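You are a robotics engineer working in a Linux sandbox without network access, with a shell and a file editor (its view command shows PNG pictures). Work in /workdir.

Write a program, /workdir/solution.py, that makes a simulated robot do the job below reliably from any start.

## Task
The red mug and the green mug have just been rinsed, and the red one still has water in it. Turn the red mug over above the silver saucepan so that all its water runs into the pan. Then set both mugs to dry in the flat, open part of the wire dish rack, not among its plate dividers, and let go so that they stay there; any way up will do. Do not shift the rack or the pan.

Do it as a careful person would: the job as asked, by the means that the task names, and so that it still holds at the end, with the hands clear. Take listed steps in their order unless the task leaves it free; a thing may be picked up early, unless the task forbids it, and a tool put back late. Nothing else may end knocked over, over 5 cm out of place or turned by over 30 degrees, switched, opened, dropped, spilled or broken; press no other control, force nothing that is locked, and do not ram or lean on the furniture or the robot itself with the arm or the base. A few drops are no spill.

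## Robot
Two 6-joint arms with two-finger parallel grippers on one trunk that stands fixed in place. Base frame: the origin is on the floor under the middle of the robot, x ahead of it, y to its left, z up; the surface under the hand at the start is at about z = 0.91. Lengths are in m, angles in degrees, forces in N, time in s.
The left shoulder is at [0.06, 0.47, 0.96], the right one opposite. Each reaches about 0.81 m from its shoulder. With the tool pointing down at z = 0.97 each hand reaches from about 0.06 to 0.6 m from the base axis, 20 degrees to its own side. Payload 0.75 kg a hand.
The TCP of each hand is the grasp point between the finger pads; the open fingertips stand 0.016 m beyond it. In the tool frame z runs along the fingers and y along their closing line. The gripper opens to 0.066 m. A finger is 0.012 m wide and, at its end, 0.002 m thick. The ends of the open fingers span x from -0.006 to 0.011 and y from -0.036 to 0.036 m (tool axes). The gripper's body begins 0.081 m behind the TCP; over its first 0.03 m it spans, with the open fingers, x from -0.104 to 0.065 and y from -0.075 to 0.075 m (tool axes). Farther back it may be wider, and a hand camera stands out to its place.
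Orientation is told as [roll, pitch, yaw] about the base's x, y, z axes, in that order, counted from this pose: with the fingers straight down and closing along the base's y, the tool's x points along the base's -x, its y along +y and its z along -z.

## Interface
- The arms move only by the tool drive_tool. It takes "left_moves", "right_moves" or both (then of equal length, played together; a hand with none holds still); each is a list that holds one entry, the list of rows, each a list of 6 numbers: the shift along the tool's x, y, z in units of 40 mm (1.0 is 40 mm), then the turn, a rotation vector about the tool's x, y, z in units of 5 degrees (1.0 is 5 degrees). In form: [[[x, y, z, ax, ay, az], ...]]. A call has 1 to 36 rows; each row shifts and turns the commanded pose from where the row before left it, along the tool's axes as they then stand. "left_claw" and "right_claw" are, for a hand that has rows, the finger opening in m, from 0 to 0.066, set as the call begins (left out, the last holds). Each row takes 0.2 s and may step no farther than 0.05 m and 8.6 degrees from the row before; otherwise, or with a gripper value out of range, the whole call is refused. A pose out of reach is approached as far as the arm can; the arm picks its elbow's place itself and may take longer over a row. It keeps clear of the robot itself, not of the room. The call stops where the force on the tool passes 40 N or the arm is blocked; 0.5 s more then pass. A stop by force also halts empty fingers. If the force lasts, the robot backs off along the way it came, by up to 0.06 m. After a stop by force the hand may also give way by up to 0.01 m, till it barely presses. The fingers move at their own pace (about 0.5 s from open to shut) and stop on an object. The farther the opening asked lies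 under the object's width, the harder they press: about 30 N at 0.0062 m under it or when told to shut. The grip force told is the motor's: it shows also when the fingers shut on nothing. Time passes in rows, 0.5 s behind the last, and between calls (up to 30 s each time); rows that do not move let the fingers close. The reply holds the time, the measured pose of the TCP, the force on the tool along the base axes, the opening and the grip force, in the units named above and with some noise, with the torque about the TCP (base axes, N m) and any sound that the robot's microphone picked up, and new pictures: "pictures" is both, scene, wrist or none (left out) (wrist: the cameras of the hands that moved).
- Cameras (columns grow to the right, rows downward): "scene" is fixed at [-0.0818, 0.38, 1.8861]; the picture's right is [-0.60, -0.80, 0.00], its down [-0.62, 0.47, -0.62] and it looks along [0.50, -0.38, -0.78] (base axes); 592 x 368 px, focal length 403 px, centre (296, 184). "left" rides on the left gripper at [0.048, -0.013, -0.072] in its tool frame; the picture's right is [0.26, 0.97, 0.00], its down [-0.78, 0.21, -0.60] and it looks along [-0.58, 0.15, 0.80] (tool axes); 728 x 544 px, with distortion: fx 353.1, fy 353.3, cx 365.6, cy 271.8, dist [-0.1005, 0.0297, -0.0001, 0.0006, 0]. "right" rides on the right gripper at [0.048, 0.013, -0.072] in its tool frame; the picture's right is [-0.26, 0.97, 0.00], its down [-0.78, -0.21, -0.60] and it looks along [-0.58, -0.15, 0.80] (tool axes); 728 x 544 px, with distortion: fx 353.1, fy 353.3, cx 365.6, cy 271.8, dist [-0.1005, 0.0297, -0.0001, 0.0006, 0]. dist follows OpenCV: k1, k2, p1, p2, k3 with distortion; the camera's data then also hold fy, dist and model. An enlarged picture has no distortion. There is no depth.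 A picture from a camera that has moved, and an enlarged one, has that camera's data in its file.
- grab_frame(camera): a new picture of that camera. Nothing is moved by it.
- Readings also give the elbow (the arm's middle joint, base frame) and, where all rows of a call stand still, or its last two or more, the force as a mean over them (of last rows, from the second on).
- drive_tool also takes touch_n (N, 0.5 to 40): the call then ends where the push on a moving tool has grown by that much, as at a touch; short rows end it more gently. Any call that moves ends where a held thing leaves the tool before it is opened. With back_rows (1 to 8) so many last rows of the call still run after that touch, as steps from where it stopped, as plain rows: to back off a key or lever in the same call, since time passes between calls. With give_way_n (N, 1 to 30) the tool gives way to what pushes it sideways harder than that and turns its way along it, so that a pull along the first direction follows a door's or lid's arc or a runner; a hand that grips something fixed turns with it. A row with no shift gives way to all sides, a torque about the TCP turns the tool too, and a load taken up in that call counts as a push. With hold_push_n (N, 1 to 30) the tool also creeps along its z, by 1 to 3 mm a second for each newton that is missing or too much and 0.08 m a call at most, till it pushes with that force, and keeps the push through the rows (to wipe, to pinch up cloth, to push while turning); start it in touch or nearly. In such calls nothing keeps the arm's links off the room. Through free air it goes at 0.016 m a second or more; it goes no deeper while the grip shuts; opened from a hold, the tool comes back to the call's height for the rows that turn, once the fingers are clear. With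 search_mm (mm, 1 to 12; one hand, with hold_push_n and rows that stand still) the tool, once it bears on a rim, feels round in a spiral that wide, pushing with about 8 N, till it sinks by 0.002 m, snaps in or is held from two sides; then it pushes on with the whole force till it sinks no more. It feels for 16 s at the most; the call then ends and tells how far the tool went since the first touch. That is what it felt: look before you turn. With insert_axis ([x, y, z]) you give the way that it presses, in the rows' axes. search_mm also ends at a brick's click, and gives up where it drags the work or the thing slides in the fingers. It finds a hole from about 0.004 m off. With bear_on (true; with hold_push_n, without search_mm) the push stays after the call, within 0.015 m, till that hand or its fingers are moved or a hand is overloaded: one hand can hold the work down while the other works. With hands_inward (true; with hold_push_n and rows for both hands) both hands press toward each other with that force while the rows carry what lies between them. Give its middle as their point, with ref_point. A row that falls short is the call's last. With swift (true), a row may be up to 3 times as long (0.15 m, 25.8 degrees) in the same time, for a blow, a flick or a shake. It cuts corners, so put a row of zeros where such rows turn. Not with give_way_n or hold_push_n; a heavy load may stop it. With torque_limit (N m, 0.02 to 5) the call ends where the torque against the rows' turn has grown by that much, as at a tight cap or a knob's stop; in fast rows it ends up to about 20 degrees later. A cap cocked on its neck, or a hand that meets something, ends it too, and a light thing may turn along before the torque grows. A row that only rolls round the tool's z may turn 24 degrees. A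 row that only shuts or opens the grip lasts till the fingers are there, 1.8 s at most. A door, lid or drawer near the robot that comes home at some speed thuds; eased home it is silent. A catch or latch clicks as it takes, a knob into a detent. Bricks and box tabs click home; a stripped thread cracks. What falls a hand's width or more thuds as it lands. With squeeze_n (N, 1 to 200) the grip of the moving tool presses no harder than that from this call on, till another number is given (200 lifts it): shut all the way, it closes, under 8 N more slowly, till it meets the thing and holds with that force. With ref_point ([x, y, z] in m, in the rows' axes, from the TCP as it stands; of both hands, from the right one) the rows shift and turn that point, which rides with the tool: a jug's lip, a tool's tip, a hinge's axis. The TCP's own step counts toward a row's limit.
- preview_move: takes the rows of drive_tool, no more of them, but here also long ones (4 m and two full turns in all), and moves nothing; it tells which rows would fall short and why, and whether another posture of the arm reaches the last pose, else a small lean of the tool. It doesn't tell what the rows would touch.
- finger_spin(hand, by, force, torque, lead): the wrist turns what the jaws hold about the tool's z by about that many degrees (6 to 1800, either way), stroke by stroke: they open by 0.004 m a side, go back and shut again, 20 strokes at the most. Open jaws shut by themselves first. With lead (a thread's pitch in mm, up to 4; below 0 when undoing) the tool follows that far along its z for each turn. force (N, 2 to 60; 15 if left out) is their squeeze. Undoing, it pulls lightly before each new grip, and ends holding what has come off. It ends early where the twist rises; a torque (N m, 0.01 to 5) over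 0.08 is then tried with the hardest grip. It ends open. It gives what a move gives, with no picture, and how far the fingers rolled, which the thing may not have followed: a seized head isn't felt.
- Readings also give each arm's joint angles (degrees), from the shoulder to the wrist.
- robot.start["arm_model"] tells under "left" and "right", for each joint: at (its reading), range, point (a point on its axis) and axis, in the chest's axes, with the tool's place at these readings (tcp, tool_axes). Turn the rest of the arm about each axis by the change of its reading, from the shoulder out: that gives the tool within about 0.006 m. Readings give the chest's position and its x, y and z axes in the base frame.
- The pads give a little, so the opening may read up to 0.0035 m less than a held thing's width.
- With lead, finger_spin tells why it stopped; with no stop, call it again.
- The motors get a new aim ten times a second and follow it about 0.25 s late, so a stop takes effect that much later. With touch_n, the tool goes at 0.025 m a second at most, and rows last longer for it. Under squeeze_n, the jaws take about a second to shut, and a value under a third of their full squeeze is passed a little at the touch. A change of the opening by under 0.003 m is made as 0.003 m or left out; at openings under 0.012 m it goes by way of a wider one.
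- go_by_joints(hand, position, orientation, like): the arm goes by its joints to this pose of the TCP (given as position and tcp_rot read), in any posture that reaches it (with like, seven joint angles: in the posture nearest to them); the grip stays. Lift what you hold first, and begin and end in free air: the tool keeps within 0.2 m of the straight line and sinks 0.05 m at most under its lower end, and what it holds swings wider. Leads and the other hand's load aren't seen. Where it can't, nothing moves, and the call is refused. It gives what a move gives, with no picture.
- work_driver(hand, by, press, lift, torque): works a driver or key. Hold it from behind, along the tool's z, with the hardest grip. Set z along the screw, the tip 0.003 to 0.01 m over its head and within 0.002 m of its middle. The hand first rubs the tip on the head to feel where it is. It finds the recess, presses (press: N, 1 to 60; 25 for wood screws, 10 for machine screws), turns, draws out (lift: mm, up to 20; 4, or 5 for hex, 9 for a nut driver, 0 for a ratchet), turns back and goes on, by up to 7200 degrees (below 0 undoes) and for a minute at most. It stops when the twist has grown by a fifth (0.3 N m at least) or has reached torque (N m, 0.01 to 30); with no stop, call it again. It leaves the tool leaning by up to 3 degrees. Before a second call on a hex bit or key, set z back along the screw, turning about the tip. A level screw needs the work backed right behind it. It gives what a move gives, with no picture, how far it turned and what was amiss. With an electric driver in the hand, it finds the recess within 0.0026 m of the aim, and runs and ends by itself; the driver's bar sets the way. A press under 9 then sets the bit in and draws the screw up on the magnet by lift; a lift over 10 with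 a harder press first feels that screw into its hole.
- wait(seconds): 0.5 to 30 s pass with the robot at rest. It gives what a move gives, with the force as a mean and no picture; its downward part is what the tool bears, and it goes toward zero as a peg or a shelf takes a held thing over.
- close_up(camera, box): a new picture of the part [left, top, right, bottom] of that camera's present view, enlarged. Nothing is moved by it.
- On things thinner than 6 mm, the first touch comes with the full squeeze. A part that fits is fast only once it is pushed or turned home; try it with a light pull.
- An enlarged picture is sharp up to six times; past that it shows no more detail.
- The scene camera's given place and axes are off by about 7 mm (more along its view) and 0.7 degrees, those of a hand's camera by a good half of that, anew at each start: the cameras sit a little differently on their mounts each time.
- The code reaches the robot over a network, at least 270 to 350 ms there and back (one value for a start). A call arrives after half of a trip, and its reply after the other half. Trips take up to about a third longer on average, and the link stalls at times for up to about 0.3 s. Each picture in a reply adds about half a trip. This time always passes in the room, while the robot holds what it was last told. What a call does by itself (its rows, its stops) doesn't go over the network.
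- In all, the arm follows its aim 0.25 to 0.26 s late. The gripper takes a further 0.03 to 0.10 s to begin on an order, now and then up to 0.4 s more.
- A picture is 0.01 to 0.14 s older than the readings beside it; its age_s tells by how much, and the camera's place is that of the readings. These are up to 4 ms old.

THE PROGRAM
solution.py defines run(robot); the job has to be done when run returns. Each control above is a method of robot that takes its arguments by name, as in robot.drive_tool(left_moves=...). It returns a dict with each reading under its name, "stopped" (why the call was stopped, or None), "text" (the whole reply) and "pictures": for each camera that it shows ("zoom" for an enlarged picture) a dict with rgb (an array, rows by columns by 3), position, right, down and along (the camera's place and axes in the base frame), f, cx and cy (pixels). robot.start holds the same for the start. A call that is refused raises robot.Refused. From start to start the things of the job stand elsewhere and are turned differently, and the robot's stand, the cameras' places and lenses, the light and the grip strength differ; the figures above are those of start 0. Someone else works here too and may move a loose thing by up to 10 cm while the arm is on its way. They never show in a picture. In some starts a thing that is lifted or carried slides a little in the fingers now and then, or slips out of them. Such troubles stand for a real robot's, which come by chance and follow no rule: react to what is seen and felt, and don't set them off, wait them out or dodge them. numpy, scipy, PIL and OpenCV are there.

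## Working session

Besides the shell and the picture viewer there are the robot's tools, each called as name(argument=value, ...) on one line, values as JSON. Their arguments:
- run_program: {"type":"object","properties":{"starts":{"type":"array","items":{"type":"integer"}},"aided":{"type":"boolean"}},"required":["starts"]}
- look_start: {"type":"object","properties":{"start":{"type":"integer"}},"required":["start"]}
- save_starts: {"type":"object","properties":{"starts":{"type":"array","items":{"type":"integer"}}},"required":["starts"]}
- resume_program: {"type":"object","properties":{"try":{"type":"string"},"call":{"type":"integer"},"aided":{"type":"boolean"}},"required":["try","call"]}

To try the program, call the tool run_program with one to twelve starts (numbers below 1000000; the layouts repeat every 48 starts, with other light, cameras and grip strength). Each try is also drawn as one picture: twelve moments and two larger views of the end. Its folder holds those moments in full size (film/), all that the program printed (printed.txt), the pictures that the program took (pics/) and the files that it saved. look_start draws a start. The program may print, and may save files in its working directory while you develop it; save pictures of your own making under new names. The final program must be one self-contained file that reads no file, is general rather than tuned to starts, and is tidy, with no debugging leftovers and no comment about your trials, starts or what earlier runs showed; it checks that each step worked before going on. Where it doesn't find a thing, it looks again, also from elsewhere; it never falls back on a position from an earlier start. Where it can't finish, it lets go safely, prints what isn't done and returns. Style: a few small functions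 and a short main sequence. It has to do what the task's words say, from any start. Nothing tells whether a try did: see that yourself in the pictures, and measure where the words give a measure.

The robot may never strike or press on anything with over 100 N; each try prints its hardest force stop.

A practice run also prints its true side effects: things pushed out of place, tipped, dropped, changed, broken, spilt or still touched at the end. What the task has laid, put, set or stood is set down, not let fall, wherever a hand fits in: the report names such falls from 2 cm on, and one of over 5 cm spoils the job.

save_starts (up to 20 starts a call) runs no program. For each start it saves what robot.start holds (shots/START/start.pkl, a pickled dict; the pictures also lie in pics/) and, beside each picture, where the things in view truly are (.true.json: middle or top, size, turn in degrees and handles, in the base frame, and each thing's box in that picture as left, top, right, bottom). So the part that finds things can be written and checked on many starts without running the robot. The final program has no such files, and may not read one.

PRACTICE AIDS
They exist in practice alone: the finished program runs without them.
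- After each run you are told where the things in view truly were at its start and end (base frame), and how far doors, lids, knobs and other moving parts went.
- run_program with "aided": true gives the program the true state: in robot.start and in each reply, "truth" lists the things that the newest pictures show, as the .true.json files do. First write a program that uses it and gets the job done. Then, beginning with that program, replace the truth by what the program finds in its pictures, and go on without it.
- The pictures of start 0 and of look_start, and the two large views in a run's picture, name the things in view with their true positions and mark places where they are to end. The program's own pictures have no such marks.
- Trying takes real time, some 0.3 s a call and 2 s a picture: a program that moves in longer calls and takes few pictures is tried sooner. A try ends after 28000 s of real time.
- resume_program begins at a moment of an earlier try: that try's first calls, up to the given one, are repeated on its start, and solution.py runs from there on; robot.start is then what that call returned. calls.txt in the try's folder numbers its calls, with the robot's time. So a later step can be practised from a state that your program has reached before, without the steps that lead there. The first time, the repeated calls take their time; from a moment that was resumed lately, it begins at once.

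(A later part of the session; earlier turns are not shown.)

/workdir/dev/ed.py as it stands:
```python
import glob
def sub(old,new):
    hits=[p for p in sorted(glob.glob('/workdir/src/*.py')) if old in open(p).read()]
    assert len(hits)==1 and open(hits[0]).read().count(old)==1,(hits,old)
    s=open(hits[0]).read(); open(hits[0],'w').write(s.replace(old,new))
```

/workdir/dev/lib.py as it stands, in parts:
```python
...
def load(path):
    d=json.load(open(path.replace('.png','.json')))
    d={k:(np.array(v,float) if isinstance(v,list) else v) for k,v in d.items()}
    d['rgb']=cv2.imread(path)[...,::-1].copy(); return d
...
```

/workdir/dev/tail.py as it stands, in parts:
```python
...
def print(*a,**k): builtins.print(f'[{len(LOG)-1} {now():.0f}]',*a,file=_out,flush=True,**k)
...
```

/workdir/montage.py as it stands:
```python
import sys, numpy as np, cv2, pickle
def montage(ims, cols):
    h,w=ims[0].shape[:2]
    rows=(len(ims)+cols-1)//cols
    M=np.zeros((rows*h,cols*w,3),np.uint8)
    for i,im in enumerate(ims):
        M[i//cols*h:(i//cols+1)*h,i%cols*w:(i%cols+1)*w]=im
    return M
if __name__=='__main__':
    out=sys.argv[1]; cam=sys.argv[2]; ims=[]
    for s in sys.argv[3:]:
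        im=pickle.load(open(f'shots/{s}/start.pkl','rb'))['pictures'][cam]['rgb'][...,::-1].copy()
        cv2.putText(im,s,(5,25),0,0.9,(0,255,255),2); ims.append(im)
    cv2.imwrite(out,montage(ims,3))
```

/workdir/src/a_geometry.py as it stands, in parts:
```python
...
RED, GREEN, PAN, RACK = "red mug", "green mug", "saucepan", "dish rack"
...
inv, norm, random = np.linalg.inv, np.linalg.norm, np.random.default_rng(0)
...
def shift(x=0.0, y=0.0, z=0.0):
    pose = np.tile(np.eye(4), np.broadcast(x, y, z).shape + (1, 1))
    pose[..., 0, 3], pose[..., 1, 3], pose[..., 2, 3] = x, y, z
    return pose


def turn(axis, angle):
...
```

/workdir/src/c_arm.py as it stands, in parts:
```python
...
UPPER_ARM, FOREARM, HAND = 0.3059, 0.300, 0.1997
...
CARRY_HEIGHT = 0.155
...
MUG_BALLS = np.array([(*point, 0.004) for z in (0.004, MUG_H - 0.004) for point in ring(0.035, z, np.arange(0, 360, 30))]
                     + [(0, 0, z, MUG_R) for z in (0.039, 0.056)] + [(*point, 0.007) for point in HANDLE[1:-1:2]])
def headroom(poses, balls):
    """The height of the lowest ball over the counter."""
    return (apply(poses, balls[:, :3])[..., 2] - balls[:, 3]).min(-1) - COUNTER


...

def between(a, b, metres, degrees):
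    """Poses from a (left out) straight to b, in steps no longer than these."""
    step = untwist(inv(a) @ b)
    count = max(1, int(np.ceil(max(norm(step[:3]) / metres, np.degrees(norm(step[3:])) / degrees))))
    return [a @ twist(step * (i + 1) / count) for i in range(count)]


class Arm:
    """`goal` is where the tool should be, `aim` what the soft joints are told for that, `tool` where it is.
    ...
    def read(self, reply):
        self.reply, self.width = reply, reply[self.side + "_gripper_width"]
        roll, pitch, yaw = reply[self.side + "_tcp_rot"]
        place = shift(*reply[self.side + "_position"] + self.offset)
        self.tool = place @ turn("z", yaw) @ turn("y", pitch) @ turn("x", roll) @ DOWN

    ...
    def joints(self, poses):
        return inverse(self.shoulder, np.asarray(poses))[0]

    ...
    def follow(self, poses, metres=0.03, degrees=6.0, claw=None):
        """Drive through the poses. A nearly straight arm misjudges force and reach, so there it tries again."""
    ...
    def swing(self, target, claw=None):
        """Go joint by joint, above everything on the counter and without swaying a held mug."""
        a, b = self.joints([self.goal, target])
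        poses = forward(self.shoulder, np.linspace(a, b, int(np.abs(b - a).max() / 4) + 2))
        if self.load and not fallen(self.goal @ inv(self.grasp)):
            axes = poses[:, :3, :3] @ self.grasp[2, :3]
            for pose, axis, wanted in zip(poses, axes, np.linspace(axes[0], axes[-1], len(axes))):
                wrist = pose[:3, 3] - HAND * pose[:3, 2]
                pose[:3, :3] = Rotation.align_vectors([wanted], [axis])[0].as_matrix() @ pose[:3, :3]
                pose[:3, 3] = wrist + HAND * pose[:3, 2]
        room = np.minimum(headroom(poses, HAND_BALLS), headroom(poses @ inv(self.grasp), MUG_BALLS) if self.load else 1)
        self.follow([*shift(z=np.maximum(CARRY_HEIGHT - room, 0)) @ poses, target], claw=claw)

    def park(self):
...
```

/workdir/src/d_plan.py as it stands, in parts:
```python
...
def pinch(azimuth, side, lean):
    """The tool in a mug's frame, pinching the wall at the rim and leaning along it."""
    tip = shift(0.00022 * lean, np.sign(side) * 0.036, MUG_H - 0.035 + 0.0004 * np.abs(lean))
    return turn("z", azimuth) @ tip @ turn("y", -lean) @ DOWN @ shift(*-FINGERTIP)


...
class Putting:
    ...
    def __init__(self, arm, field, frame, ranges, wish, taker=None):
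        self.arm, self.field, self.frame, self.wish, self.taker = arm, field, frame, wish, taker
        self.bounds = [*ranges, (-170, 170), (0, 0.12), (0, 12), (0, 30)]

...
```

```bash
cd /workdir; grep -v -E "locate (dish|sauce)" runs/037_start1214/out.txt | cut -c1-190 | tail -48; cat dev/l_calls.py
```

```text
[73 215] locate green mug 0.11 (0.334 0.205 0.910 h-16 t0) T(0.328 0.204 0.909 h-17 t0) tilt0 m=(97, 174)
[75 226] locate green mug 0.12 (0.331 0.202 0.910 h-18 t0) T(0.328 0.204 0.909 h-17 t0) tilt0 m=(125, 167)
[75 226] plan [ 1.4  1.3  1.   2.7  1.5  2.9  2.6  3.3 10.5] [58.25 -0.04 33.15  0.03  0.22  0.14  0.02  0.19  0.   11.84 25.62] 1.16
[75 226] == pick_up left
[77 238]   confirm [-4.   4.5 -4.1] (0.332 0.213 0.906 h-17 t3) m=(88, 173)
[80 243]   confirm [ 2.1 -0.1  1. ] (0.334 0.213 0.907 h-18 t3) m=(61, 151)
[82 245]   confirm [ 1.  -1.   0.3] (0.333 0.211 0.907 h-18 t2) m=(57, 149)
[86 255]   grasp slid 2.6 tip(lean 33 t 7.3 r -36.0 z 73.3) tip(lean 33 t 8.5 r -38.1 z 72.8) w 0.0059 (0.314 0.232 1.047 h-16 t4) T(0.309 0.222 1.048 h-14 t0) tilt2 m=(63, 153)
[86 255] plan [1.5 1.3 0.9 2.7] [ 0.14  0.02 -2.56  0.   11.93 26.52] 0.85
[93 266] locate red mug 0.11 (0.385 0.039 0.910 h-6 t0) T(0.379 0.041 0.909 h-5 t0) tilt0 m=(86, 174)
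[94 266]   grasp slid 6.3 tip(lean 33 t 8.5 r -38.1 z 72.8) tip(lean 34 t 10.5 r -37.3 z 77.1) w 0.0059 (0.757 0.331 1.065 h-44 t24) T(0.731 0.329 1.069 h-45 t0) tilt23 m=(66, 154)
[94 266] == put_down left
[110 297]   lowered [  0.5  -3.  -11.8] [ 2.7 -2.3 -1.4] [17.9, -7.3, 20.0] (0.765 0.328 0.932 h-46 t17)
[115 313] locate green mug 0.11 (0.761 0.330 0.934 h-56 t0) T(0.750 0.327 0.933 h-53 t0) tilt0 m=(105, 181)
[116 313] locate red mug 0.11 (0.385 0.040 0.910 h-6 t0) T(0.379 0.041 0.909 h-5 t0) tilt0 m=(86, 174)
[119 327] locate red mug 0.12 (0.382 0.041 0.910 h-8 t0) T(0.379 0.041 0.909 h-5 t0) tilt0 m=(98, 174)
[119 327] plan [0.7 0.9 0.5 2.8 5.  2.  2.7 4.5 4.6] [ 26.13  -0.27  35.     0.01   7.61   0.04   0.01 -12.37   0.04  12.    19.69] 1.79
[119 327] == pick_up left
[122 339]   confirm [-0.6  7.4 -3.6] (0.387 0.047 0.906 h-8 t1) m=(95, 174)
[125 344]   confirm [1.5 0.4 0.6] (0.389 0.048 0.907 h-8 t2) m=(73, 152)
[128 347]   confirm [ 1.  -0.1  0.8] (0.390 0.048 0.908 h-8 t2) m=(66, 151)
[132 357]   grasp slid 2.5 tip(lean 35 t 7.7 r -36.0 z 74.0) tip(lean 35 t 9.1 r -37.6 z 74.4) w 0.0053 (0.390 0.057 1.046 h-5 t6) T(0.377 0.054 1.050 h0 t0) tilt5 m=(61, 154)
[132 357] plan [0.6 1.  0.5 2.7] [  0.04   0.01 -10.6    0.    12.    24.36] 1.15
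[137 366] locate green mug 0.11 (0.760 0.329 0.934 h-60 t0) T(0.750 0.327 0.933 h-53 t0) tilt0 m=(67, 179)
[138 366]   grasp slid 1.1 tip(lean 35 t 9.1 r -37.6 z 74.4) tip(lean 36 t 8.5 r -38.1 z 74.0) w 0.0053 (0.753 0.234 1.079 h-8 t24) T(0.725 0.234 1.083 h-2 t0) tilt22 m=(69, 152)
[138 366] == put_down left
[142 382] STOP stopped in row 2 (left hand): the force on the tool passed its limit at 40 N (the readings are from after the stop); the commanded pose is now the measured one []
[143 384] STOP stopped in row 8 (left hand): the force on the tool passed its limit at 40 N (the readings are from after the stop); the commanded pose is now the measured one []
[144 387] STOP stopped in row 11 (left hand): the force on the tool passed its limit at 40 N (the readings are from after the stop); the commanded pose is now the measured one []
[145 389] STOP stopped in row 8 (left hand): the force on the tool passed its limit at 40 N (the readings are from after the stop); the commanded pose is now the measured one []
[146 392] STOP stopped in row 11 (left hand): the force on the tool passed its limit at 40 N (the readings are from after the stop); the commanded pose is now the measured one []
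[147 396] STOP stopped in row 13 (left hand): the force on the tool passed its limit at 40 N (the readings are from after the stop); the commanded pose is now the measured one []
[148 397] STOP stopped in row 3 (left hand): the force on the tool passed its limit at 40 N (the readings are from after the stop); the commanded pose is now the measured one []
[149 398] STOP stopped in row 4 (left hand): the force on the tool passed its limit at 40 N (the readings are from after the stop); the commanded pose is now the measured one []
[150 400] STOP stopped in row 4 (left hand): the force on the tool passed its limit at 40 N (the readings are from after the stop); the commanded pose is now the measured one []
[151 402] STOP stopped in row 4 (left hand): the force on the tool passed its limit at 40 N (the readings are from after the stop); the commanded pose is now the measured one []
[152 405] Setback: stopped in row 13 (left hand): the force on the tool passed its limit at 40 N (the readings are from after the stop); the commanded pose is now the measured one
[152 405] plan [0.7 1.  0.5 2.7] [ 0.04  0.01 -9.43  0.   12.   25.25] 1.15
[159 411] locate green mug 0.11 (0.760 0.329 0.934 h-58 t0) T(0.750 0.327 0.933 h-53 t0) tilt0 m=(68, 179)
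[160 411]   grasp slid 1.8 tip(lean 36 t 8.5 r -38.1 z 74.0) tip(lean 36 t 8.2 r -38.2 z 75.4) w 0.0053 (0.750 0.234 1.081 h-7 t24) T(0.722 0.234 1.085 h0 t0) tilt23 m=(60, 152)
[160 411] == put_down left
[169 432]   lowered [-1.7 -0.7 -5.1] [ 2.1 -1.6  7.7] [18.3, -7.7, 12.7] (0.756 0.231 0.938 h-7 t14)
[174 448] locate red mug 0.11 (0.746 0.218 0.934 h-27 t0) T(0.735 0.217 0.933 h-26 t0) tilt0 m=(92, 179)
[175 448] locate red mug 0.11 (0.745 0.217 0.934 h-27 t0) T(0.735 0.217 0.933 h-26 t0) tilt0 m=(91, 179)
[176 448] locate green mug 0.11 (0.761 0.330 0.934 h-52 t0) T(0.750 0.327 0.933 h-53 t0) tilt0 m=(87, 179)
[178 448] locate red mug 0.11 (0.745 0.217 0.934 h-27 t0) T(0.735 0.217 0.933 h-26 t0) tilt0 m=(91, 178)
[179 448] locate green mug 0.11 (0.761 0.330 0.934 h-52 t0) T(0.750 0.327 0.933 h-53 t0) tilt0 m=(88, 179)
[179 448] END cpu 96
exec(open('/workdir/dev/lib.py').read())
L=pickle.load(open(sys.argv[1]+'/log.pkl','rb'))
for i,(n,k,r) in enumerate(L):
    kk={a:(len(b[0]) if a.endswith('moves') else b) for a,b in k.items()}
    print(i,n,kk,r.get('t'),list(r.get('pictures',{})),r.get('stopped'))
```

```bash
cd /workdir; grep -v -E "locate (dish|sauce)" runs/037_start1217/out.txt | cut -c1-250 | tail -42; grep -v -E "locate (dish|sauce)" runs/037_start1213/out.txt | cut -c1-200 | tail -32
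```

```text
[113 323] locate red mug 0.11 (0.419 0.017 0.910 h-162 t0) T(0.415 0.007 0.909 h-165 t0) tilt0 m=(80, 175)
[116 339] locate red mug 0.12 (0.408 0.024 0.910 h-167 t0) T(0.415 0.007 0.909 h-165 t0) tilt0 m=(81, 171)
[116 339] plan [2.4 1.3 1.4 2.7 6.5 1.8 2.7 2.2 5.9] [ 4.9   0.68 26.16  0.   13.09 -0.02  0.   47.39  0.    0.   15.21] 1.07
[116 339] == pick_up left
[119 349]   confirm [-8.2  1.5 -3.1] (0.410 0.016 0.907 h-167 t1) m=(68, 142)
[121 353]   confirm [ 0.8 -0.7 -0.5] (0.411 0.016 0.906 h-167 t1) m=(70, 149)
[123 355]   confirm [ 1.3 -0.8 -0.7] (0.412 0.016 0.906 h-167 t1) m=(63, 145)
[129 366] STOP stopped in row 13 (left hand): the held thing left the tool; the commanded pose is now the measured one []
[129 366] Setback: the mug is not in the fingers
[132 378] locate red mug 0.11 (0.440 0.011 0.949 h137 t90) T[0.393, -0.021, 0.941] yaw137.0 tilt89 mine [ 0.396 -0.013  0.94 ] axis -133 m=(145, 181)
[135 392] locate red mug 0.12 (0.425 0.024 0.949 h138 t90) T[0.393, -0.021, 0.941] yaw137.0 tilt89 mine [ 0.383 -0.002  0.936] axis -132 m=(86, 127)
[135 392] plan [1.2 0.8 1.4 2.8 5.8 0.4 2.8 0.3 4.8] [-52.8    0.71  42.     0.02   9.82   0.01   0.02  -2.8    0.01   0.     6.97] 2.10
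[135 392] == pick_up left
[140 408]   confirm [-1.9  7.1 -1.6] (0.438 0.018 0.946 h138 t89) m=(52, 125)
[145 415]   confirm [ 1.1 -0.6  0.2] (0.439 0.018 0.946 h139 t89) m=(66, 140)
[148 418]   confirm [ 0.4 -0.4  0.3] (0.439 0.018 0.947 h139 t89) m=(59, 136)
[152 427]   grasp slid 13.8 tip(lean 42 t 9.2 r 36.0 z 76.8) tip(lean 33 t 11.2 r 37.0 z 76.8) w 0.0062 (0.426 0.029 1.054 h140 t79) T[0.378, -0.004, 1.056] yaw136.0 tilt80 mine [0.379 0.008 1.051] axis -139 m=(61, 160)
[152 427] plan [1.2 1.1 1.6 2.7] [-0.03  0.02  2.16  0.    0.15 13.18] 0.91
[153 434] STOP stopped in row 18 (left hand): the force on the tool passed its limit at 40 N (the readings are from after the stop); the commanded pose is now the measured one []
[154 435] STOP stopped in row 2 (left hand): the force on the tool passed its limit at 40 N (the readings are from after the stop); the commanded pose is now the measured one ['left hand out of reach, approached as far as the arm can: row 1 (row 1: j
[155 436] STOP stopped in row 2 (left hand): the force on the tool passed its limit at 40 N (the readings are from after the stop); the commanded pose is now the measured one ['left hand out of reach, approached as far as the arm can: row 1 (row 1: j
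[156 438] STOP None ['left hand out of reach, approached as far as the arm can: row 1 (row 1: joint 3 at its end (1 is at the shoulder); short by 0.013 m and 5.0 degrees)']
[158 440] STOP stopped in row 2 (left hand): the force on the tool passed its limit at 40 N (the readings are from after the stop); the commanded pose is now the measured one ['left hand out of reach, approached as far as the arm can: row 1 (row 1: j
[159 442] STOP stopped in row 2 (left hand): the force on the tool passed its limit at 40 N (the readings are from after the stop); the commanded pose is now the measured one ['left hand out of reach, approached as far as the arm can: row 1 (row 1: j
[159 442] Setback: stopped in row 2 (left hand): the force on the tool passed its limit at 40 N (the readings are from after the stop); the commanded pose is now the measured one
[159 442] plan [1.2 1.1 1.8 2.8] [-0.03  0.02  2.57  0.    0.   14.94] 0.91
[160 445] STOP stopped in row 3 (left hand): the force on the tool passed its limit at 40 N (the readings are from after the stop); the commanded pose is now the measured one []
[161 446] STOP stopped in row 3 (left hand): the force on the tool passed its limit at 40 N (the readings are from after the stop); the commanded pose is now the measured one []
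[162 447] STOP stopped in row 3 (left hand): the force on the tool passed its limit at 40 N (the readings are from after the stop); the commanded pose is now the measured one []
[168 453] locate green mug 0.11 (0.579 0.309 0.934 h24 t0) T(0.579 0.299 0.933 h20 t0) tilt0 m=(89, 92)
[169 453]   grasp slid 22.1 tip(lean 33 t 11.2 r 37.0 z 76.8) tip(lean 23 t 8.6 r 36.6 z 76.8) w 0.004 (0.629 0.194 1.082 h-143 t26) T(0.612 0.194 1.077 h-148 t0) tilt26 m=(62, 140)
[169 453] plan [1.9 1.4 1.1 2.7] [-0.01 -0.   38.74  0.    0.5  16.5 ] 0.99
[174 466] locate green mug 0.11 (0.578 0.309 0.934 h24 t0) T(0.579 0.299 0.933 h20 t0) tilt0 m=(87, 93)
[175 466]   grasp slid 4.4 tip(lean 23 t 8.6 r 36.6 z 76.8) tip(lean 25 t 9.1 r 37.0 z 79.2) w 0.004 (0.581 0.172 1.075 h-117 t15) T(0.576 0.178 1.080 h-122 t0) tilt17 m=(67, 163)
[175 466] == put_down left
[181 481]   lowered [ 1.1 -0.5 -4.6] [ 0.2 -3.2 19.9] [22.2, -15.7, 9.2] (0.586 0.175 0.930 h-117 t0)
[186 497] locate red mug 0.11 (0.594 0.183 0.934 h-120 t0) T(0.594 0.173 0.933 h-121 t0) tilt0 m=(128, 185)
[187 497] locate red mug 0.11 (0.594 0.183 0.934 h-120 t0) T(0.594 0.173 0.933 h-121 t0) tilt0 m=(131, 186)
[188 497] locate green mug 0.11 (0.579 0.309 0.934 h24 t0) T(0.579 0.299 0.933 h20 t0) tilt0 m=(91, 93)
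[190 497] locate red mug 0.11 (0.594 0.183 0.934 h-120 t0) T(0.594 0.173 0.933 h-121 t0) tilt0 m=(128, 186)
[191 497] locate green mug 0.11 (0.579 0.309 0.934 h24 t0) T(0.579 0.299 0.933 h20 t0) tilt0 m=(89, 92)
[191 497] END cpu 112
[135 399]   grasp slid 17.8 tip(lean 42 t 9.2 r -36.0 z 76.8) tip(lean 31 t 6.4 r -35.6 z 77.1) w 0.0048 (0.387 -0.031 1.026 h64 t81) T[0.359, 0.023, 1.025] yaw63.0 tilt82 mine [0.353 0.008 1.024] axi
[135 399] plan [0.  0.8 0.2 2.7] [ 0.01  0.02 -2.57  0.01 11.96 24.76] 1.46
[138 417] STOP stopped in row 2 (left hand): the force on the tool passed its limit at 40 N (the readings are from after the stop); the commanded pose is now the measured one []
[139 418] STOP stopped in row 2 (left hand): the force on the tool passed its limit at 40 N (the readings are from after the stop); the commanded pose is now the measured one []
[141 421] STOP stopped in row 1 (left hand): the force on the tool passed its limit at 40 N (the readings are from after the stop); the commanded pose is now the measured one []
[146 424] locate green mug 0.11 (0.692 0.213 0.934 h-22 t0) T(0.692 0.224 0.933 h-22 t0) tilt0 m=(159, 190)
[147 424]   grasp slid 16.7 tip(lean 31 t 6.4 r -35.6 z 77.1) tip(lean 28 t 6.0 r -35.0 z 83.8) w 0.0037 (0.683 0.117 1.095 h-57 t29) T(0.668 0.145 1.096 h-64 t0) tilt26 m=(74, 159)
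[147 424] plan [ 0.2  0.8 -0.6  2.5] [  0.01   0.02 -16.07   0.    12.    24.64] 1.45
[147 424] plan [2.5 3.2 1.8 2.7] [  0.41   0.05 -20.57   0.     0.     5.34] 0.03
[154 440] locate green mug 0.11 (0.692 0.213 0.934 h-22 t0) T(0.692 0.224 0.933 h-22 t0) tilt0 m=(174, 190)
[155 440]   grasp slid 9.9 tip(lean 28 t 6.0 r -35.0 z 83.8) tip(lean 30 t 6.4 r -35.6 z 91.3) w 0.0034 (0.402 0.053 1.062 h-91 t3) T(0.403 0.068 1.061 h-98 t0) tilt2 m=(80, 162)
[155 440] == put_down left
[158 453] STOP stopped in row 1 (left hand): the held thing left the tool; the commanded pose is now the measured one []
[159 456] Setback: the mug is not in the fingers
[162 467] locate red mug 0.11 (0.364 0.052 0.910 h-97 t0) T(0.366 0.063 0.909 h-98 t0) tilt0 m=(93, 161)
[164 477] locate red mug 0.12 (0.365 0.052 0.910 h-95 t0) T(0.366 0.063 0.909 h-98 t0) tilt0 m=(92, 173)
[164 477] plan [0.7 0.7 0.6 2.7 5.5 2.4 2.6 2.6 7.7] [-69.59  -0.4   35.     0.01   8.19  -0.     0.01 -10.73   0.01  12.    24.34] 2.18
[164 477] == pick_up left
[167 489]   confirm [ 1.9  2.9 -1.8] (0.365 0.054 0.908 h-95 t1) m=(100, 173)
[170 494]   confirm [-1.1 -0.6 -1.2] (0.364 0.053 0.907 h-95 t1) m=(77, 150)
[172 496]   confirm [-0.7 -0.8 -0.6] (0.364 0.051 0.906 h-95 t1) m=(66, 148)
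[179 509]   grasp slid 9.5 tip(lean 35 t 7.7 r -36.0 z 74.0) tip(lean 30 t 10.6 r -34.2 z 71.0) w 0.0056 (0.354 0.061 1.056 h-87 t11) T(0.355 0.081 1.061 h-96 t0) tilt10 m=(93, 164)
[179 509] plan [-0.   0.1  0.   2.8] [  0.01   0.02 -17.65   0.03  11.98  21.84] 1.50
[184 517] locate green mug 0.11 (0.692 0.213 0.934 h-22 t0) T(0.692 0.224 0.933 h-22 t0) tilt0 m=(160, 189)
[185 517]   grasp slid 2.4 tip(lean 30 t 10.6 r -34.2 z 71.0) tip(lean 30 t 10.1 r -35.9 z 72.0) w 0.0056 (0.668 0.135 1.078 h-10 t22) T(0.654 0.156 1.082 h-18 t0) tilt19 m=(76, 163)
[185 517] == put_down left
[192 535]   lowered [ 2.4 -3.3 -4.3] [-1.5 -0.1  5.9] [14.9, -9.2, 14.6] (0.693 0.119 0.938 h-11 t13)
[197 552] locate red mug 0.11 (0.678 0.117 0.934 h-47 t0) T(0.679 0.129 0.933 h-46 t0) tilt0 m=(135, 184)
[198 552] locate green mug 0.11 (0.692 0.213 0.934 h-23 t0) T(0.692 0.224 0.933 h-22 t0) tilt0 m=(172, 191)
[200 552] locate red mug 0.11 (0.678 0.117 0.934 h-47 t0) T(0.679 0.129 0.933 h-46 t0) tilt0 m=(138, 185)
[201 552] locate green mug 0.11 (0.692 0.213 0.934 h-23 t0) T(0.692 0.224 0.933 h-22 t0) tilt0 m=(172, 190)
[201 552] END cpu 117
```

```bash
cd /workdir; cat > dev/l_stop.py <<'EOF'
exec(open('/workdir/dev/lib.py').read())
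L=pickle.load(open(f'runs/{sys.argv[1]}/log.pkl','rb')); s=sys.argv[2]
for i in range(int(sys.argv[3]),int(sys.argv[4])+1):
    n,k,r=L[i]
    if s+'_position' not in r: continue
    rows=np.array(k.get(s+'_moves',[[[0]*6]])[0])
    print(i,n[:5],len(rows),r['t'],r[s+'_position'],r[s+'_tcp_rot'],'F',r[s+'_wrist_force'],'J',r[s+'_joint angles'],str(r['stopped'])[:18],'step',np.abs(rows).max(0).round(1))
EOF
python3 dev/l_stop.py 037_start1217 left 151 164; python3 dev/l_stop.py 037_start1214 left 133 153;  python3 dev/l_stop.py 037_start1213 left 134 143; python3 - <<'EOF'
import pickle
L=pickle.load(open('/workdir/runs/037_start1217/log.pkl','rb'))
print(L[0][2]['arm_model']['left'])
print(L[156][2]['text'][-600:])
EOF
```

```text
151 drive 18 426.8 [0.3704, -0.0366, 1.1023] [81.9, 4.9, -84.6] F [7.8, -30.9, -2.3] J [77.8, 40.6, 0.0, 53.0, -82.3, 83.5, -2.3] None step [0.1 0.2 0.1 0.1 0.  0.1]
153 drive 21 433.5 [0.5764, 0.1729, 1.1796] [25.6, -34.7, -43.1] F [1.4, -1.0, -0.7] J [37.2, 44.5, 0.0, 4.9, -22.2, 93.6, -6.7] stopped in row 18  step [0.3 0.6 0.6 0.8 0.3 0.9]
154 drive 6 435.2 [0.5779, 0.1722, 1.1706] [25.6, -33.3, -43.1] F [4.8, -4.6, 0.8] J [37.2, 44.8, 0.0, 5.8, -22.3, 93.7, -6.9] stopped in row 2 ( step [0.1 0.4 0.2 0.3 0.5 0.9]
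155 drive 5 436.5 [0.5779, 0.1745, 1.1708] [25.3, -33.1, -42.8] F [6.6, -4.4, 5.8] J [36.9, 45.0, 0.0, 5.1, -22.1, 94.2, -7.1] stopped in row 2 ( step [0.1 0.4 0.1 0.3 0.7 0.9]
156 drive 5 437.6 [0.578, 0.1744, 1.1706] [25.0, -33.2, -42.7] F [7.2, -6.4, 6.7] J [36.8, 45.1, 0.0, 5.1, -21.8, 94.3, -7.0] None step [0.1 0.4 0.1 0.3 0.6 0.9]
157 go_by 1 438.9 [0.5805, 0.1724, 1.1578] [24.5, -31.6, -42.4] F [7.0, -5.2, 8.8] J [36.8, 45.5, 0.0, 6.6, -21.5, 94.1, -6.8] None step [0 0 0 0 0 0]
158 drive 5 440.2 [0.5839, 0.1723, 1.1428] [23.9, -29.9, -42.0] F [-5.4, 3.6, -10.1] J [36.5, 46.8, 0.0, 6.6, -21.1, 94.5, -6.9] stopped in row 2 ( step [0.1 0.4 0.  0.3 0.5 0.9]
159 drive 4 441.8 [0.5824, 0.1743, 1.1442] [23.4, -29.8, -41.6] F [7.0, -5.3, 4.6] J [36.2, 47.2, 0.0, 5.1, -20.7, 95.7, -7.1] stopped in row 2 ( step [0.1 0.4 0.1 0.3 0.7 0.9]
160 drive 12 444.8 [0.5779, 0.1768, 1.1438] [23.1, -28.5, -41.5] F [5.6, -4.1, 5.6] J [36.2, 46.9, 0.0, 5.2, -20.7, 97.1, -7.6] stopped in row 3 ( step [0.1 0.2 0.5 0.1 0.3 0.5]
161 drive 11 446.0 [0.5788, 0.1771, 1.1399] [22.6, -28.0, -41.4] F [-4.4, 5.3, -7.2] J [36.1, 46.9, 0.0, 5.9, -20.2, 97.0, -7.6] stopped in row 3 ( step [0.2 0.3 0.4 0.1 0.4 0.5]
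162 drive 10 447.4 [0.5898, 0.1778, 1.1147] [21.5, -26.1, -40.6] F [10.1, -6.6, -7.5] J [35.1, 45.3, 0.0, 14.1, -19.0, 92.6, -6.2] stopped in row 3 ( step [0.2 0.4 0.4 0.1 0.7 0.5]
163 drive 10 450.2 [0.594, 0.2396, 1.1871] [6.0, -51.3, -22.3] F [24.1, -13.8, 10.4] J [26.5, 15.6, 0.0, 59.2, -11.4, 54.8, 9.3] None step [0.3 0.3 0.5 0.1 0.7 0.5]
164 drive 2 451.5 [0.5951, 0.2395, 1.1883] [6.3, -50.9, -22.2] F [-20.3, 12.3, -17.9] J [26.6, 16.3, 0.0, 57.7, -11.7, 56.1, 9.3] None step [0.2 0.1 0.5 0.1 0.5 0.2]
133 drive 23 364.7 [0.6946, 0.212, 1.1386] [7.9, -55.8, -33.4] F [-31.2, 11.3, -15.5] J [21.5, 38.8, 0.0, 33.1, 2.5, 52.1, -8.3] None step [0.5 0.5 0.4 0.1 0.2 0.1]
134 drive 2 366.0 [0.6945, 0.2108, 1.1638] [8.7, -58.9, -35.9] F [-31.4, 10.3, -17.4] J [21.0, 39.1, 0.0, 29.2, 5.2, 52.6, -10.8] None step [0.4 0.  0.3 0.2 0.6 0.1]
139 drive 10 377.2 [0.7088, 0.2048, 1.0535] [4.5, -50.1, -31.4] F [-21.1, 8.1, -6.8] J [21.3, 44.1, 0.0, 36.8, 4.3, 49.0, -9.3] None step [0.2 0.  0.2 0.1 0.3 0.1]
140 drive 3 378.7 [0.7143, 0.202, 1.0465] [3.6, -47.4, -30.8] F [-28.5, 10.9, -9.8] J [21.3, 51.0, 0.0, 23.7, 4.1, 58.0, -8.7] None step [0.  0.  0.1 0.  0.2 0. ]
141 drive 2 379.9 [0.7144, 0.202, 1.0304] [3.4, -46.5, -30.7] F [33.3, -13.7, 8.8] J [21.3, 50.3, 0.0, 27.7, 4.1, 55.5, -8.9] None step [0.1 0.  0.  0.  0.  0. ]
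142 drive 2 381.6 [0.7131, 0.2025, 1.0304] [3.7, -46.8, -31.2] F [8.5, -1.8, 2.3] J [21.3, 49.0, 0.0, 30.3, 4.3, 54.0, -9.4] stopped in row 2 ( step [0.  0.  0.1 0.  0.1 0. ]
143 drive 14 384.0 [0.7122, 0.2029, 1.0306] [3.9, -47.0, -31.3] F [-5.8, 2.4, -1.8] J [21.3, 48.1, 0.0, 32.3, 4.2, 52.7, -9.4] stopped in row 8 ( step [0.1 0.  0.1 0.  0.1 0. ]
144 drive 14 386.9 [0.7111, 0.2036, 1.0306] [3.9, -46.9, -31.3] F [13.7, -4.9, 5.8] J [21.3, 47.5, 0.0, 33.3, 4.3, 52.4, -9.5] stopped in row 11  step [0.1 0.  0.1 0.  0.1 0. ]
145 drive 14 389.2 [0.7109, 0.2038, 1.0305] [4.0, -47.2, -31.3] F [14.4, -4.5, 6.2] J [21.3, 47.1, 0.0, 34.3, 4.2, 51.6, -9.4] stopped in row 8 ( step [0.1 0.  0.1 0.  0.1 0. ]
146 drive 14 392.2 [0.7104, 0.2041, 1.0301] [4.0, -47.0, -31.2] F [23.6, -9.3, 10.4] J [21.3, 47.0, 0.0, 34.4, 4.1, 51.6, -9.3] stopped in row 11  step [0.1 0.  0.1 0.  0.1 0. ]
147 drive 14 395.5 [0.7087, 0.205, 1.0387] [4.4, -47.5, -31.6] F [13.9, -4.8, 3.9] J [21.3, 46.1, 0.0, 34.6, 4.0, 51.8, -9.5] stopped in row 13  step [0.1 0.  0.1 0.  0.1 0. ]
148 drive 13 397.0 [0.7096, 0.2047, 1.032] [4.4, -47.8, -31.3] F [-4.9, 2.0, -2.1] J [21.3, 45.6, 0.0, 37.0, 4.0, 49.6, -9.3] stopped in row 3 ( step [0.3 0.  0.3 0.1 0.4 0.1]
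149 drive 13 398.5 [0.7065, 0.2057, 1.0332] [4.3, -48.2, -31.3] F [-32.6, 12.8, -14.2] J [21.4, 44.0, 0.0, 39.9, 4.2, 48.0, -9.5] stopped in row 4 ( step [0.3 0.  0.3 0.  0.4 0.1]
150 drive 12 400.1 [0.7059, 0.2057, 1.0329] [4.4, -49.2, -31.3] F [-32.5, 12.4, -11.6] J [21.4, 42.8, 0.0, 42.7, 4.4, 45.3, -9.7] stopped in row 4 ( step [0.3 0.  0.3 0.1 0.4 0.1]
151 drive 11 401.7 [0.7037, 0.2059, 1.0374] [4.7, -50.6, -31.6] F [-18.3, 7.3, -6.7] J [21.4, 41.1, 0.0, 45.8, 4.8, 42.6, -10.1] stopped in row 4 ( step [0.3 0.  0.3 0.1 0.4 0.1]
152 drive 10 404.6 [0.6864, 0.2117, 1.1871] [10.4, -61.5, -36.9] F [-21.8, 9.1, -17.7] J [21.5, 35.5, 0.0, 32.7, 4.2, 50.0, -10.1] None step [0.4 0.  0.3 0.  0.3 0. ]
153 drive 3 407.3 [0.6893, 0.2111, 1.1839] [11.3, -62.0, -37.4] F [20.0, -7.0, 9.2] J [21.6, 35.5, 0.0, 33.7, 3.7, 48.3, -9.9] None step [0.  0.  0.  0.  0.2 0. ]
134 drive 18 398.6 [0.3252, 0.0476, 1.0648] [-55.9, 35.4, 107.8] F [1.9, -1.0, -11.8] J [77.9, 14.2, 0.0, 91.2, -66.3, 69.3, -132.1] None step [0.1 0.1 0.1 0.  0.1 0.1]
136 drive 36 408.6 [0.485, 0.0574, 1.118] [40.1, 11.9, -117.9] F [-6.6, 7.4, -3.5] J [52.0, 27.1, 0.0, 49.8, -25.7, 70.1, -68.6] None step [0.4 0.4 0.3 0.1 0.2 0.7]
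137 drive 31 415.6 [0.638, 0.1266, 1.1618] [-5.7, -54.9, -30.1] F [-26.9, 14.2, -16.2] J [28.7, 38.9, 0.0, 27.5, 8.1, 59.1, -5.0] None step [0.1 0.2 0.1 0.1 0.2 0.7]
138 drive 2 417.1 [0.6397, 0.1247, 1.1348] [-5.3, -52.7, -31.0] F [-29.5, 15.4, -16.6] J [28.7, 38.6, 0.0, 32.3, 8.5, 56.9, -6.1] stopped in row 2 ( step [0.  0.1 0.2 0.1 0.1 0.2]
139 drive 2 418.5 [0.6398, 0.1258, 1.1259] [-5.2, -52.3, -30.8] F [-27.0, 15.9, -16.4] J [28.7, 37.6, 0.0, 35.8, 8.4, 54.9, -6.3] stopped in row 2 ( step [0.3 0.  0.4 0.  0.4 0.1]
140 drive 2 419.9 [0.642, 0.1261, 1.1343] [-4.7, -53.8, -31.5] F [14.8, -8.9, -3.4] J [28.5, 37.6, 0.0, 34.9, 8.8, 54.3, -7.1] None step [0.4 0.  0.4 0.  0.5 0.1]
141 drive 2 420.9 [0.64, 0.1272, 1.14] [-5.0, -54.1, -31.2] F [-27.6, 13.3, -16.3] J [28.4, 36.9, 0.0, 35.2, 8.9, 54.4, -6.9] stopped in row 1 ( step [0.4 0.1 0.5 0.  0.3 0.1]
142 drive 2 422.2 [0.632, 0.1307, 1.1629] [-4.8, -55.5, -31.5] F [1.5, -1.1, -10.8] J [28.5, 34.8, 0.0, 35.1, 8.9, 55.2, -6.9] None step [0.5 0.1 0.6 0.  0.4 0.1]
143 drive 2 423.5 [0.6256, 0.1293, 1.186] [-3.9, -57.1, -32.7] F [-15.5, 8.7, -15.8] J [29.0, 34.5, 0.0, 31.7, 8.3, 57.2, -6.6] None step [0.1 0.1 0.  0.  0.  0. ]
{'at': [0.13, -19.28, 0.0, 90.85, -0.06, 108.9, 0.16], 'range': [[-175.0, 175.0], [-104.0, 70.0], [0.0, 0.0], [2.0, 178.0], [-175.0, 175.0], [-105.0, 126.0], [-175.0, 175.0]], 'point': [[0.06, 0.47, -0.0481], [0.06, 0.47, 0.0], [0.06, 0.47, 0.0], [0.0172, 0.4701, 0.3028], [0.2069, 0.4697, 0.3661], [0.3018, 0.4695, 0.3977], [0.3009, 0.4696, 0.293]], 'axis': [[0.0, 0.0, -1.0], [0.0022, 1.0, 0.0], [0.0, 0.0, 0.0], [0.0022, 1.0, 0.0], [-0.9487, 0.0021, -0.3162], [0.0019, 1.0, 0.0009], [0.0081, -0.0009, 1.0]], 'slides': [False, False, False, False, False, False, False], 'tcp': [0.3002, 0.4696, 0.198], 'tool_axes':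 [[-1.0, -0.0017, 0.0073], [-0.0017, 1.0, 0.001], [-0.0073, 0.0009, -1.0]]}
ow 1 (row 1: joint 3 at its end (1 is at the shoulder); short by 0.013 m and 5.0 degrees)
right_position: [0.103, -0.7061, 1.1604]
right_tcp_rot: [1.7, -0.7, -80.3]
right_wrist_force: [0.8, -0.5, -0.2]
right_torque: [0.02, -0.02, 0.03]
right_gripper_width: 0.0304
right_gripper_force: 0.0
right_joint angles: [-81.1, -19.9, 0.0, 90.9, 1.8, 108.4, -0.3]
right_elbow: [0.053, -0.4252, 1.2621]
left joints allow a turn about the tool's z of: [160.0, -180.0]
chest position: [-0.0002, -0.0, 0.96]
chest axes: [[1.0, 0.0, -0.0001], [0.0, 1.0, 0.0], [0.0001, 0.0, 1.0]]
stops so far: 3, the hardest at 40 N
```

```bash
cd /workdir; cat > /tmp/p.py <<'EOF'
exec(open('dev/ed.py').read())
sub('''        self.follow([*shift(z=np.maximum(CARRY_HEIGHT - room, 0)) @ poses, target], claw=claw)
''','''        self.follow([*raised(self.shoulder, poses, np.maximum(CARRY_HEIGHT - room, 0)), target], claw=claw)
''')
sub('''def between(a, b, metres, degrees):''','''def raised(shoulder, tools, rise):
    """Tool poses lifted by `rise`, and drawn back where that would stretch the arm nearly straight."""
    wrists = tools[:, :3, 3] - HAND * tools[:, :3, 2] - shoulder
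    x, y, z = wrists.T
    allowed = np.sqrt(np.abs(np.maximum(norm(wrists, axis=1), 0.57) ** 2 - (z + rise) ** 2))
    back = np.maximum(1 - allowed / np.hypot(x, y), 0)
    return shift(-back * x, -back * y, rise) @ tools


def between(a, b, metres, degrees):''')
sub("(0, 0.12), (0, 12), (0, 30)]","(0, 0.12), (0, 15), (0, 30)]")
EOF
python3 /tmp/p.py; cat > /tmp/t.py <<'EOF'
exec(open('/workdir/dev/lib.py').read())
L=pickle.load(open('runs/037_start1217/log.pkl','rb'))
class R: pass
r=R(); r.start=L[0][2]; A=Arm(r,'left'); A.read(L[164][2]); target=A.tool; A.read(L[151][2]); A.goal=A.aim=A.tool; A.load=RED
mug=shift(0.426,0.029,1.054)@turn('z',-139)@turn('y',79); A.grasp=pinch(0,1,33)
def show(poses,**k):
    J=A.joints(poses); print((J[:,2]-J[:,1]).round()); print((headroom(np.array(poses)@inv(A.grasp),MUG_BALLS)*1000).round())
A.follow=show; A.swing(target)
raised=lambda s,t,r: shift(z=r)@t
A.swing(target)
EOF
python3 /tmp/t.py; PIV=10 timeout 550 python3 dev/t_plan.py 14 35 44 10 18 | cut -c1-260
```

```text
[40. 40. 40. 40. 40. 40. 40. 40. 40. 40. 40. 40. 40. 40. 40. 40. 45. 46. 47. 47.]
[155. 155. 155. 155. 155. 155. 155. 155. 155. 155. 155. 155. 155. 155. 155. 155. 155. 165. 181. 181.]
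[33. 31. 29. 26. 23. 21. 19. 18. 17. 18. 20. 23. 27. 31. 35. 40. 45. 46. 47. 47.]
[155. 155. 155. 155. 155. 155. 155. 155. 155. 155. 155. 155. 155. 155. 155. 155. 155. 165. 181. 181.]
14 pour 1.5 lift 0.00 9 in -0.0 back 0.05 1.4 next -3.3 pass 1.4 @0.36,0.02 b0.00 | g l-next 1.0 b0.00 in 0.2 next 1.1 @0.74,0.33 b0.00 | r l-next 0.7 b0.00 in 0.7 next 0.6 @0.75,0.19 b0.00 OK 20s
35 pour 1.4 lift 0.00 11 in 1.0 back 0.07 1.3 next -2.7 pass 1.4 @0.39,0.01 b0.00 | g l-next 1.3 b0.00 in 0.1 next 1.2 @0.71,0.28 b0.00 | r l-next 0.9 b0.06 in -0.2 next 0.9 @0.73,0.18 b0.00 OK 18s
44 pour 1.4 lift 0.00 12 in 1.0 back 0.05 1.3 next -2.6 pass 1.4 @0.38,0.03 b0.00 | g l-next 1.0 b0.00 in 1.0 next 1.0 @0.74,0.27 b0.00 | r l-next 0.7 b0.03 in -0.1 next 0.7 @0.74,0.17 b0.01 OK 15s
10 pour 0.6 lift 0.04 9 in 0.6 back 0.15 -0.2 next -2.6 pass 1.2 @0.51,0.05 b0.00 | g l-next 0.7 b0.00 in 0.5 next 0.8 @0.73,0.30 b0.00 | r l-next 0.4 b0.05 in 0.4 next 0.4 @0.74,0.17 b0.00 OK 17s
18 pour 1.2 lift 0.00 13 in -1.0 back 0.06 1.1 next -2.9 pass 1.5 @0.40,0.04 b0.00 | g l-next 1.3 b0.00 in 1.0 next 1.2 @0.73,0.34 b0.00 | r l-next 0.9 b0.00 in 0.7 next 0.9 @0.73,0.20 b0.00 OK 15s
```

```bash
cd /workdir; mkdir -p old/v23; cp src/*.py old/v23/; cat src/*.py dev/tail.py > solution.py; python3 -c "import ast;ast.parse(open('solution.py').read())"
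```

```text
(no output)
```

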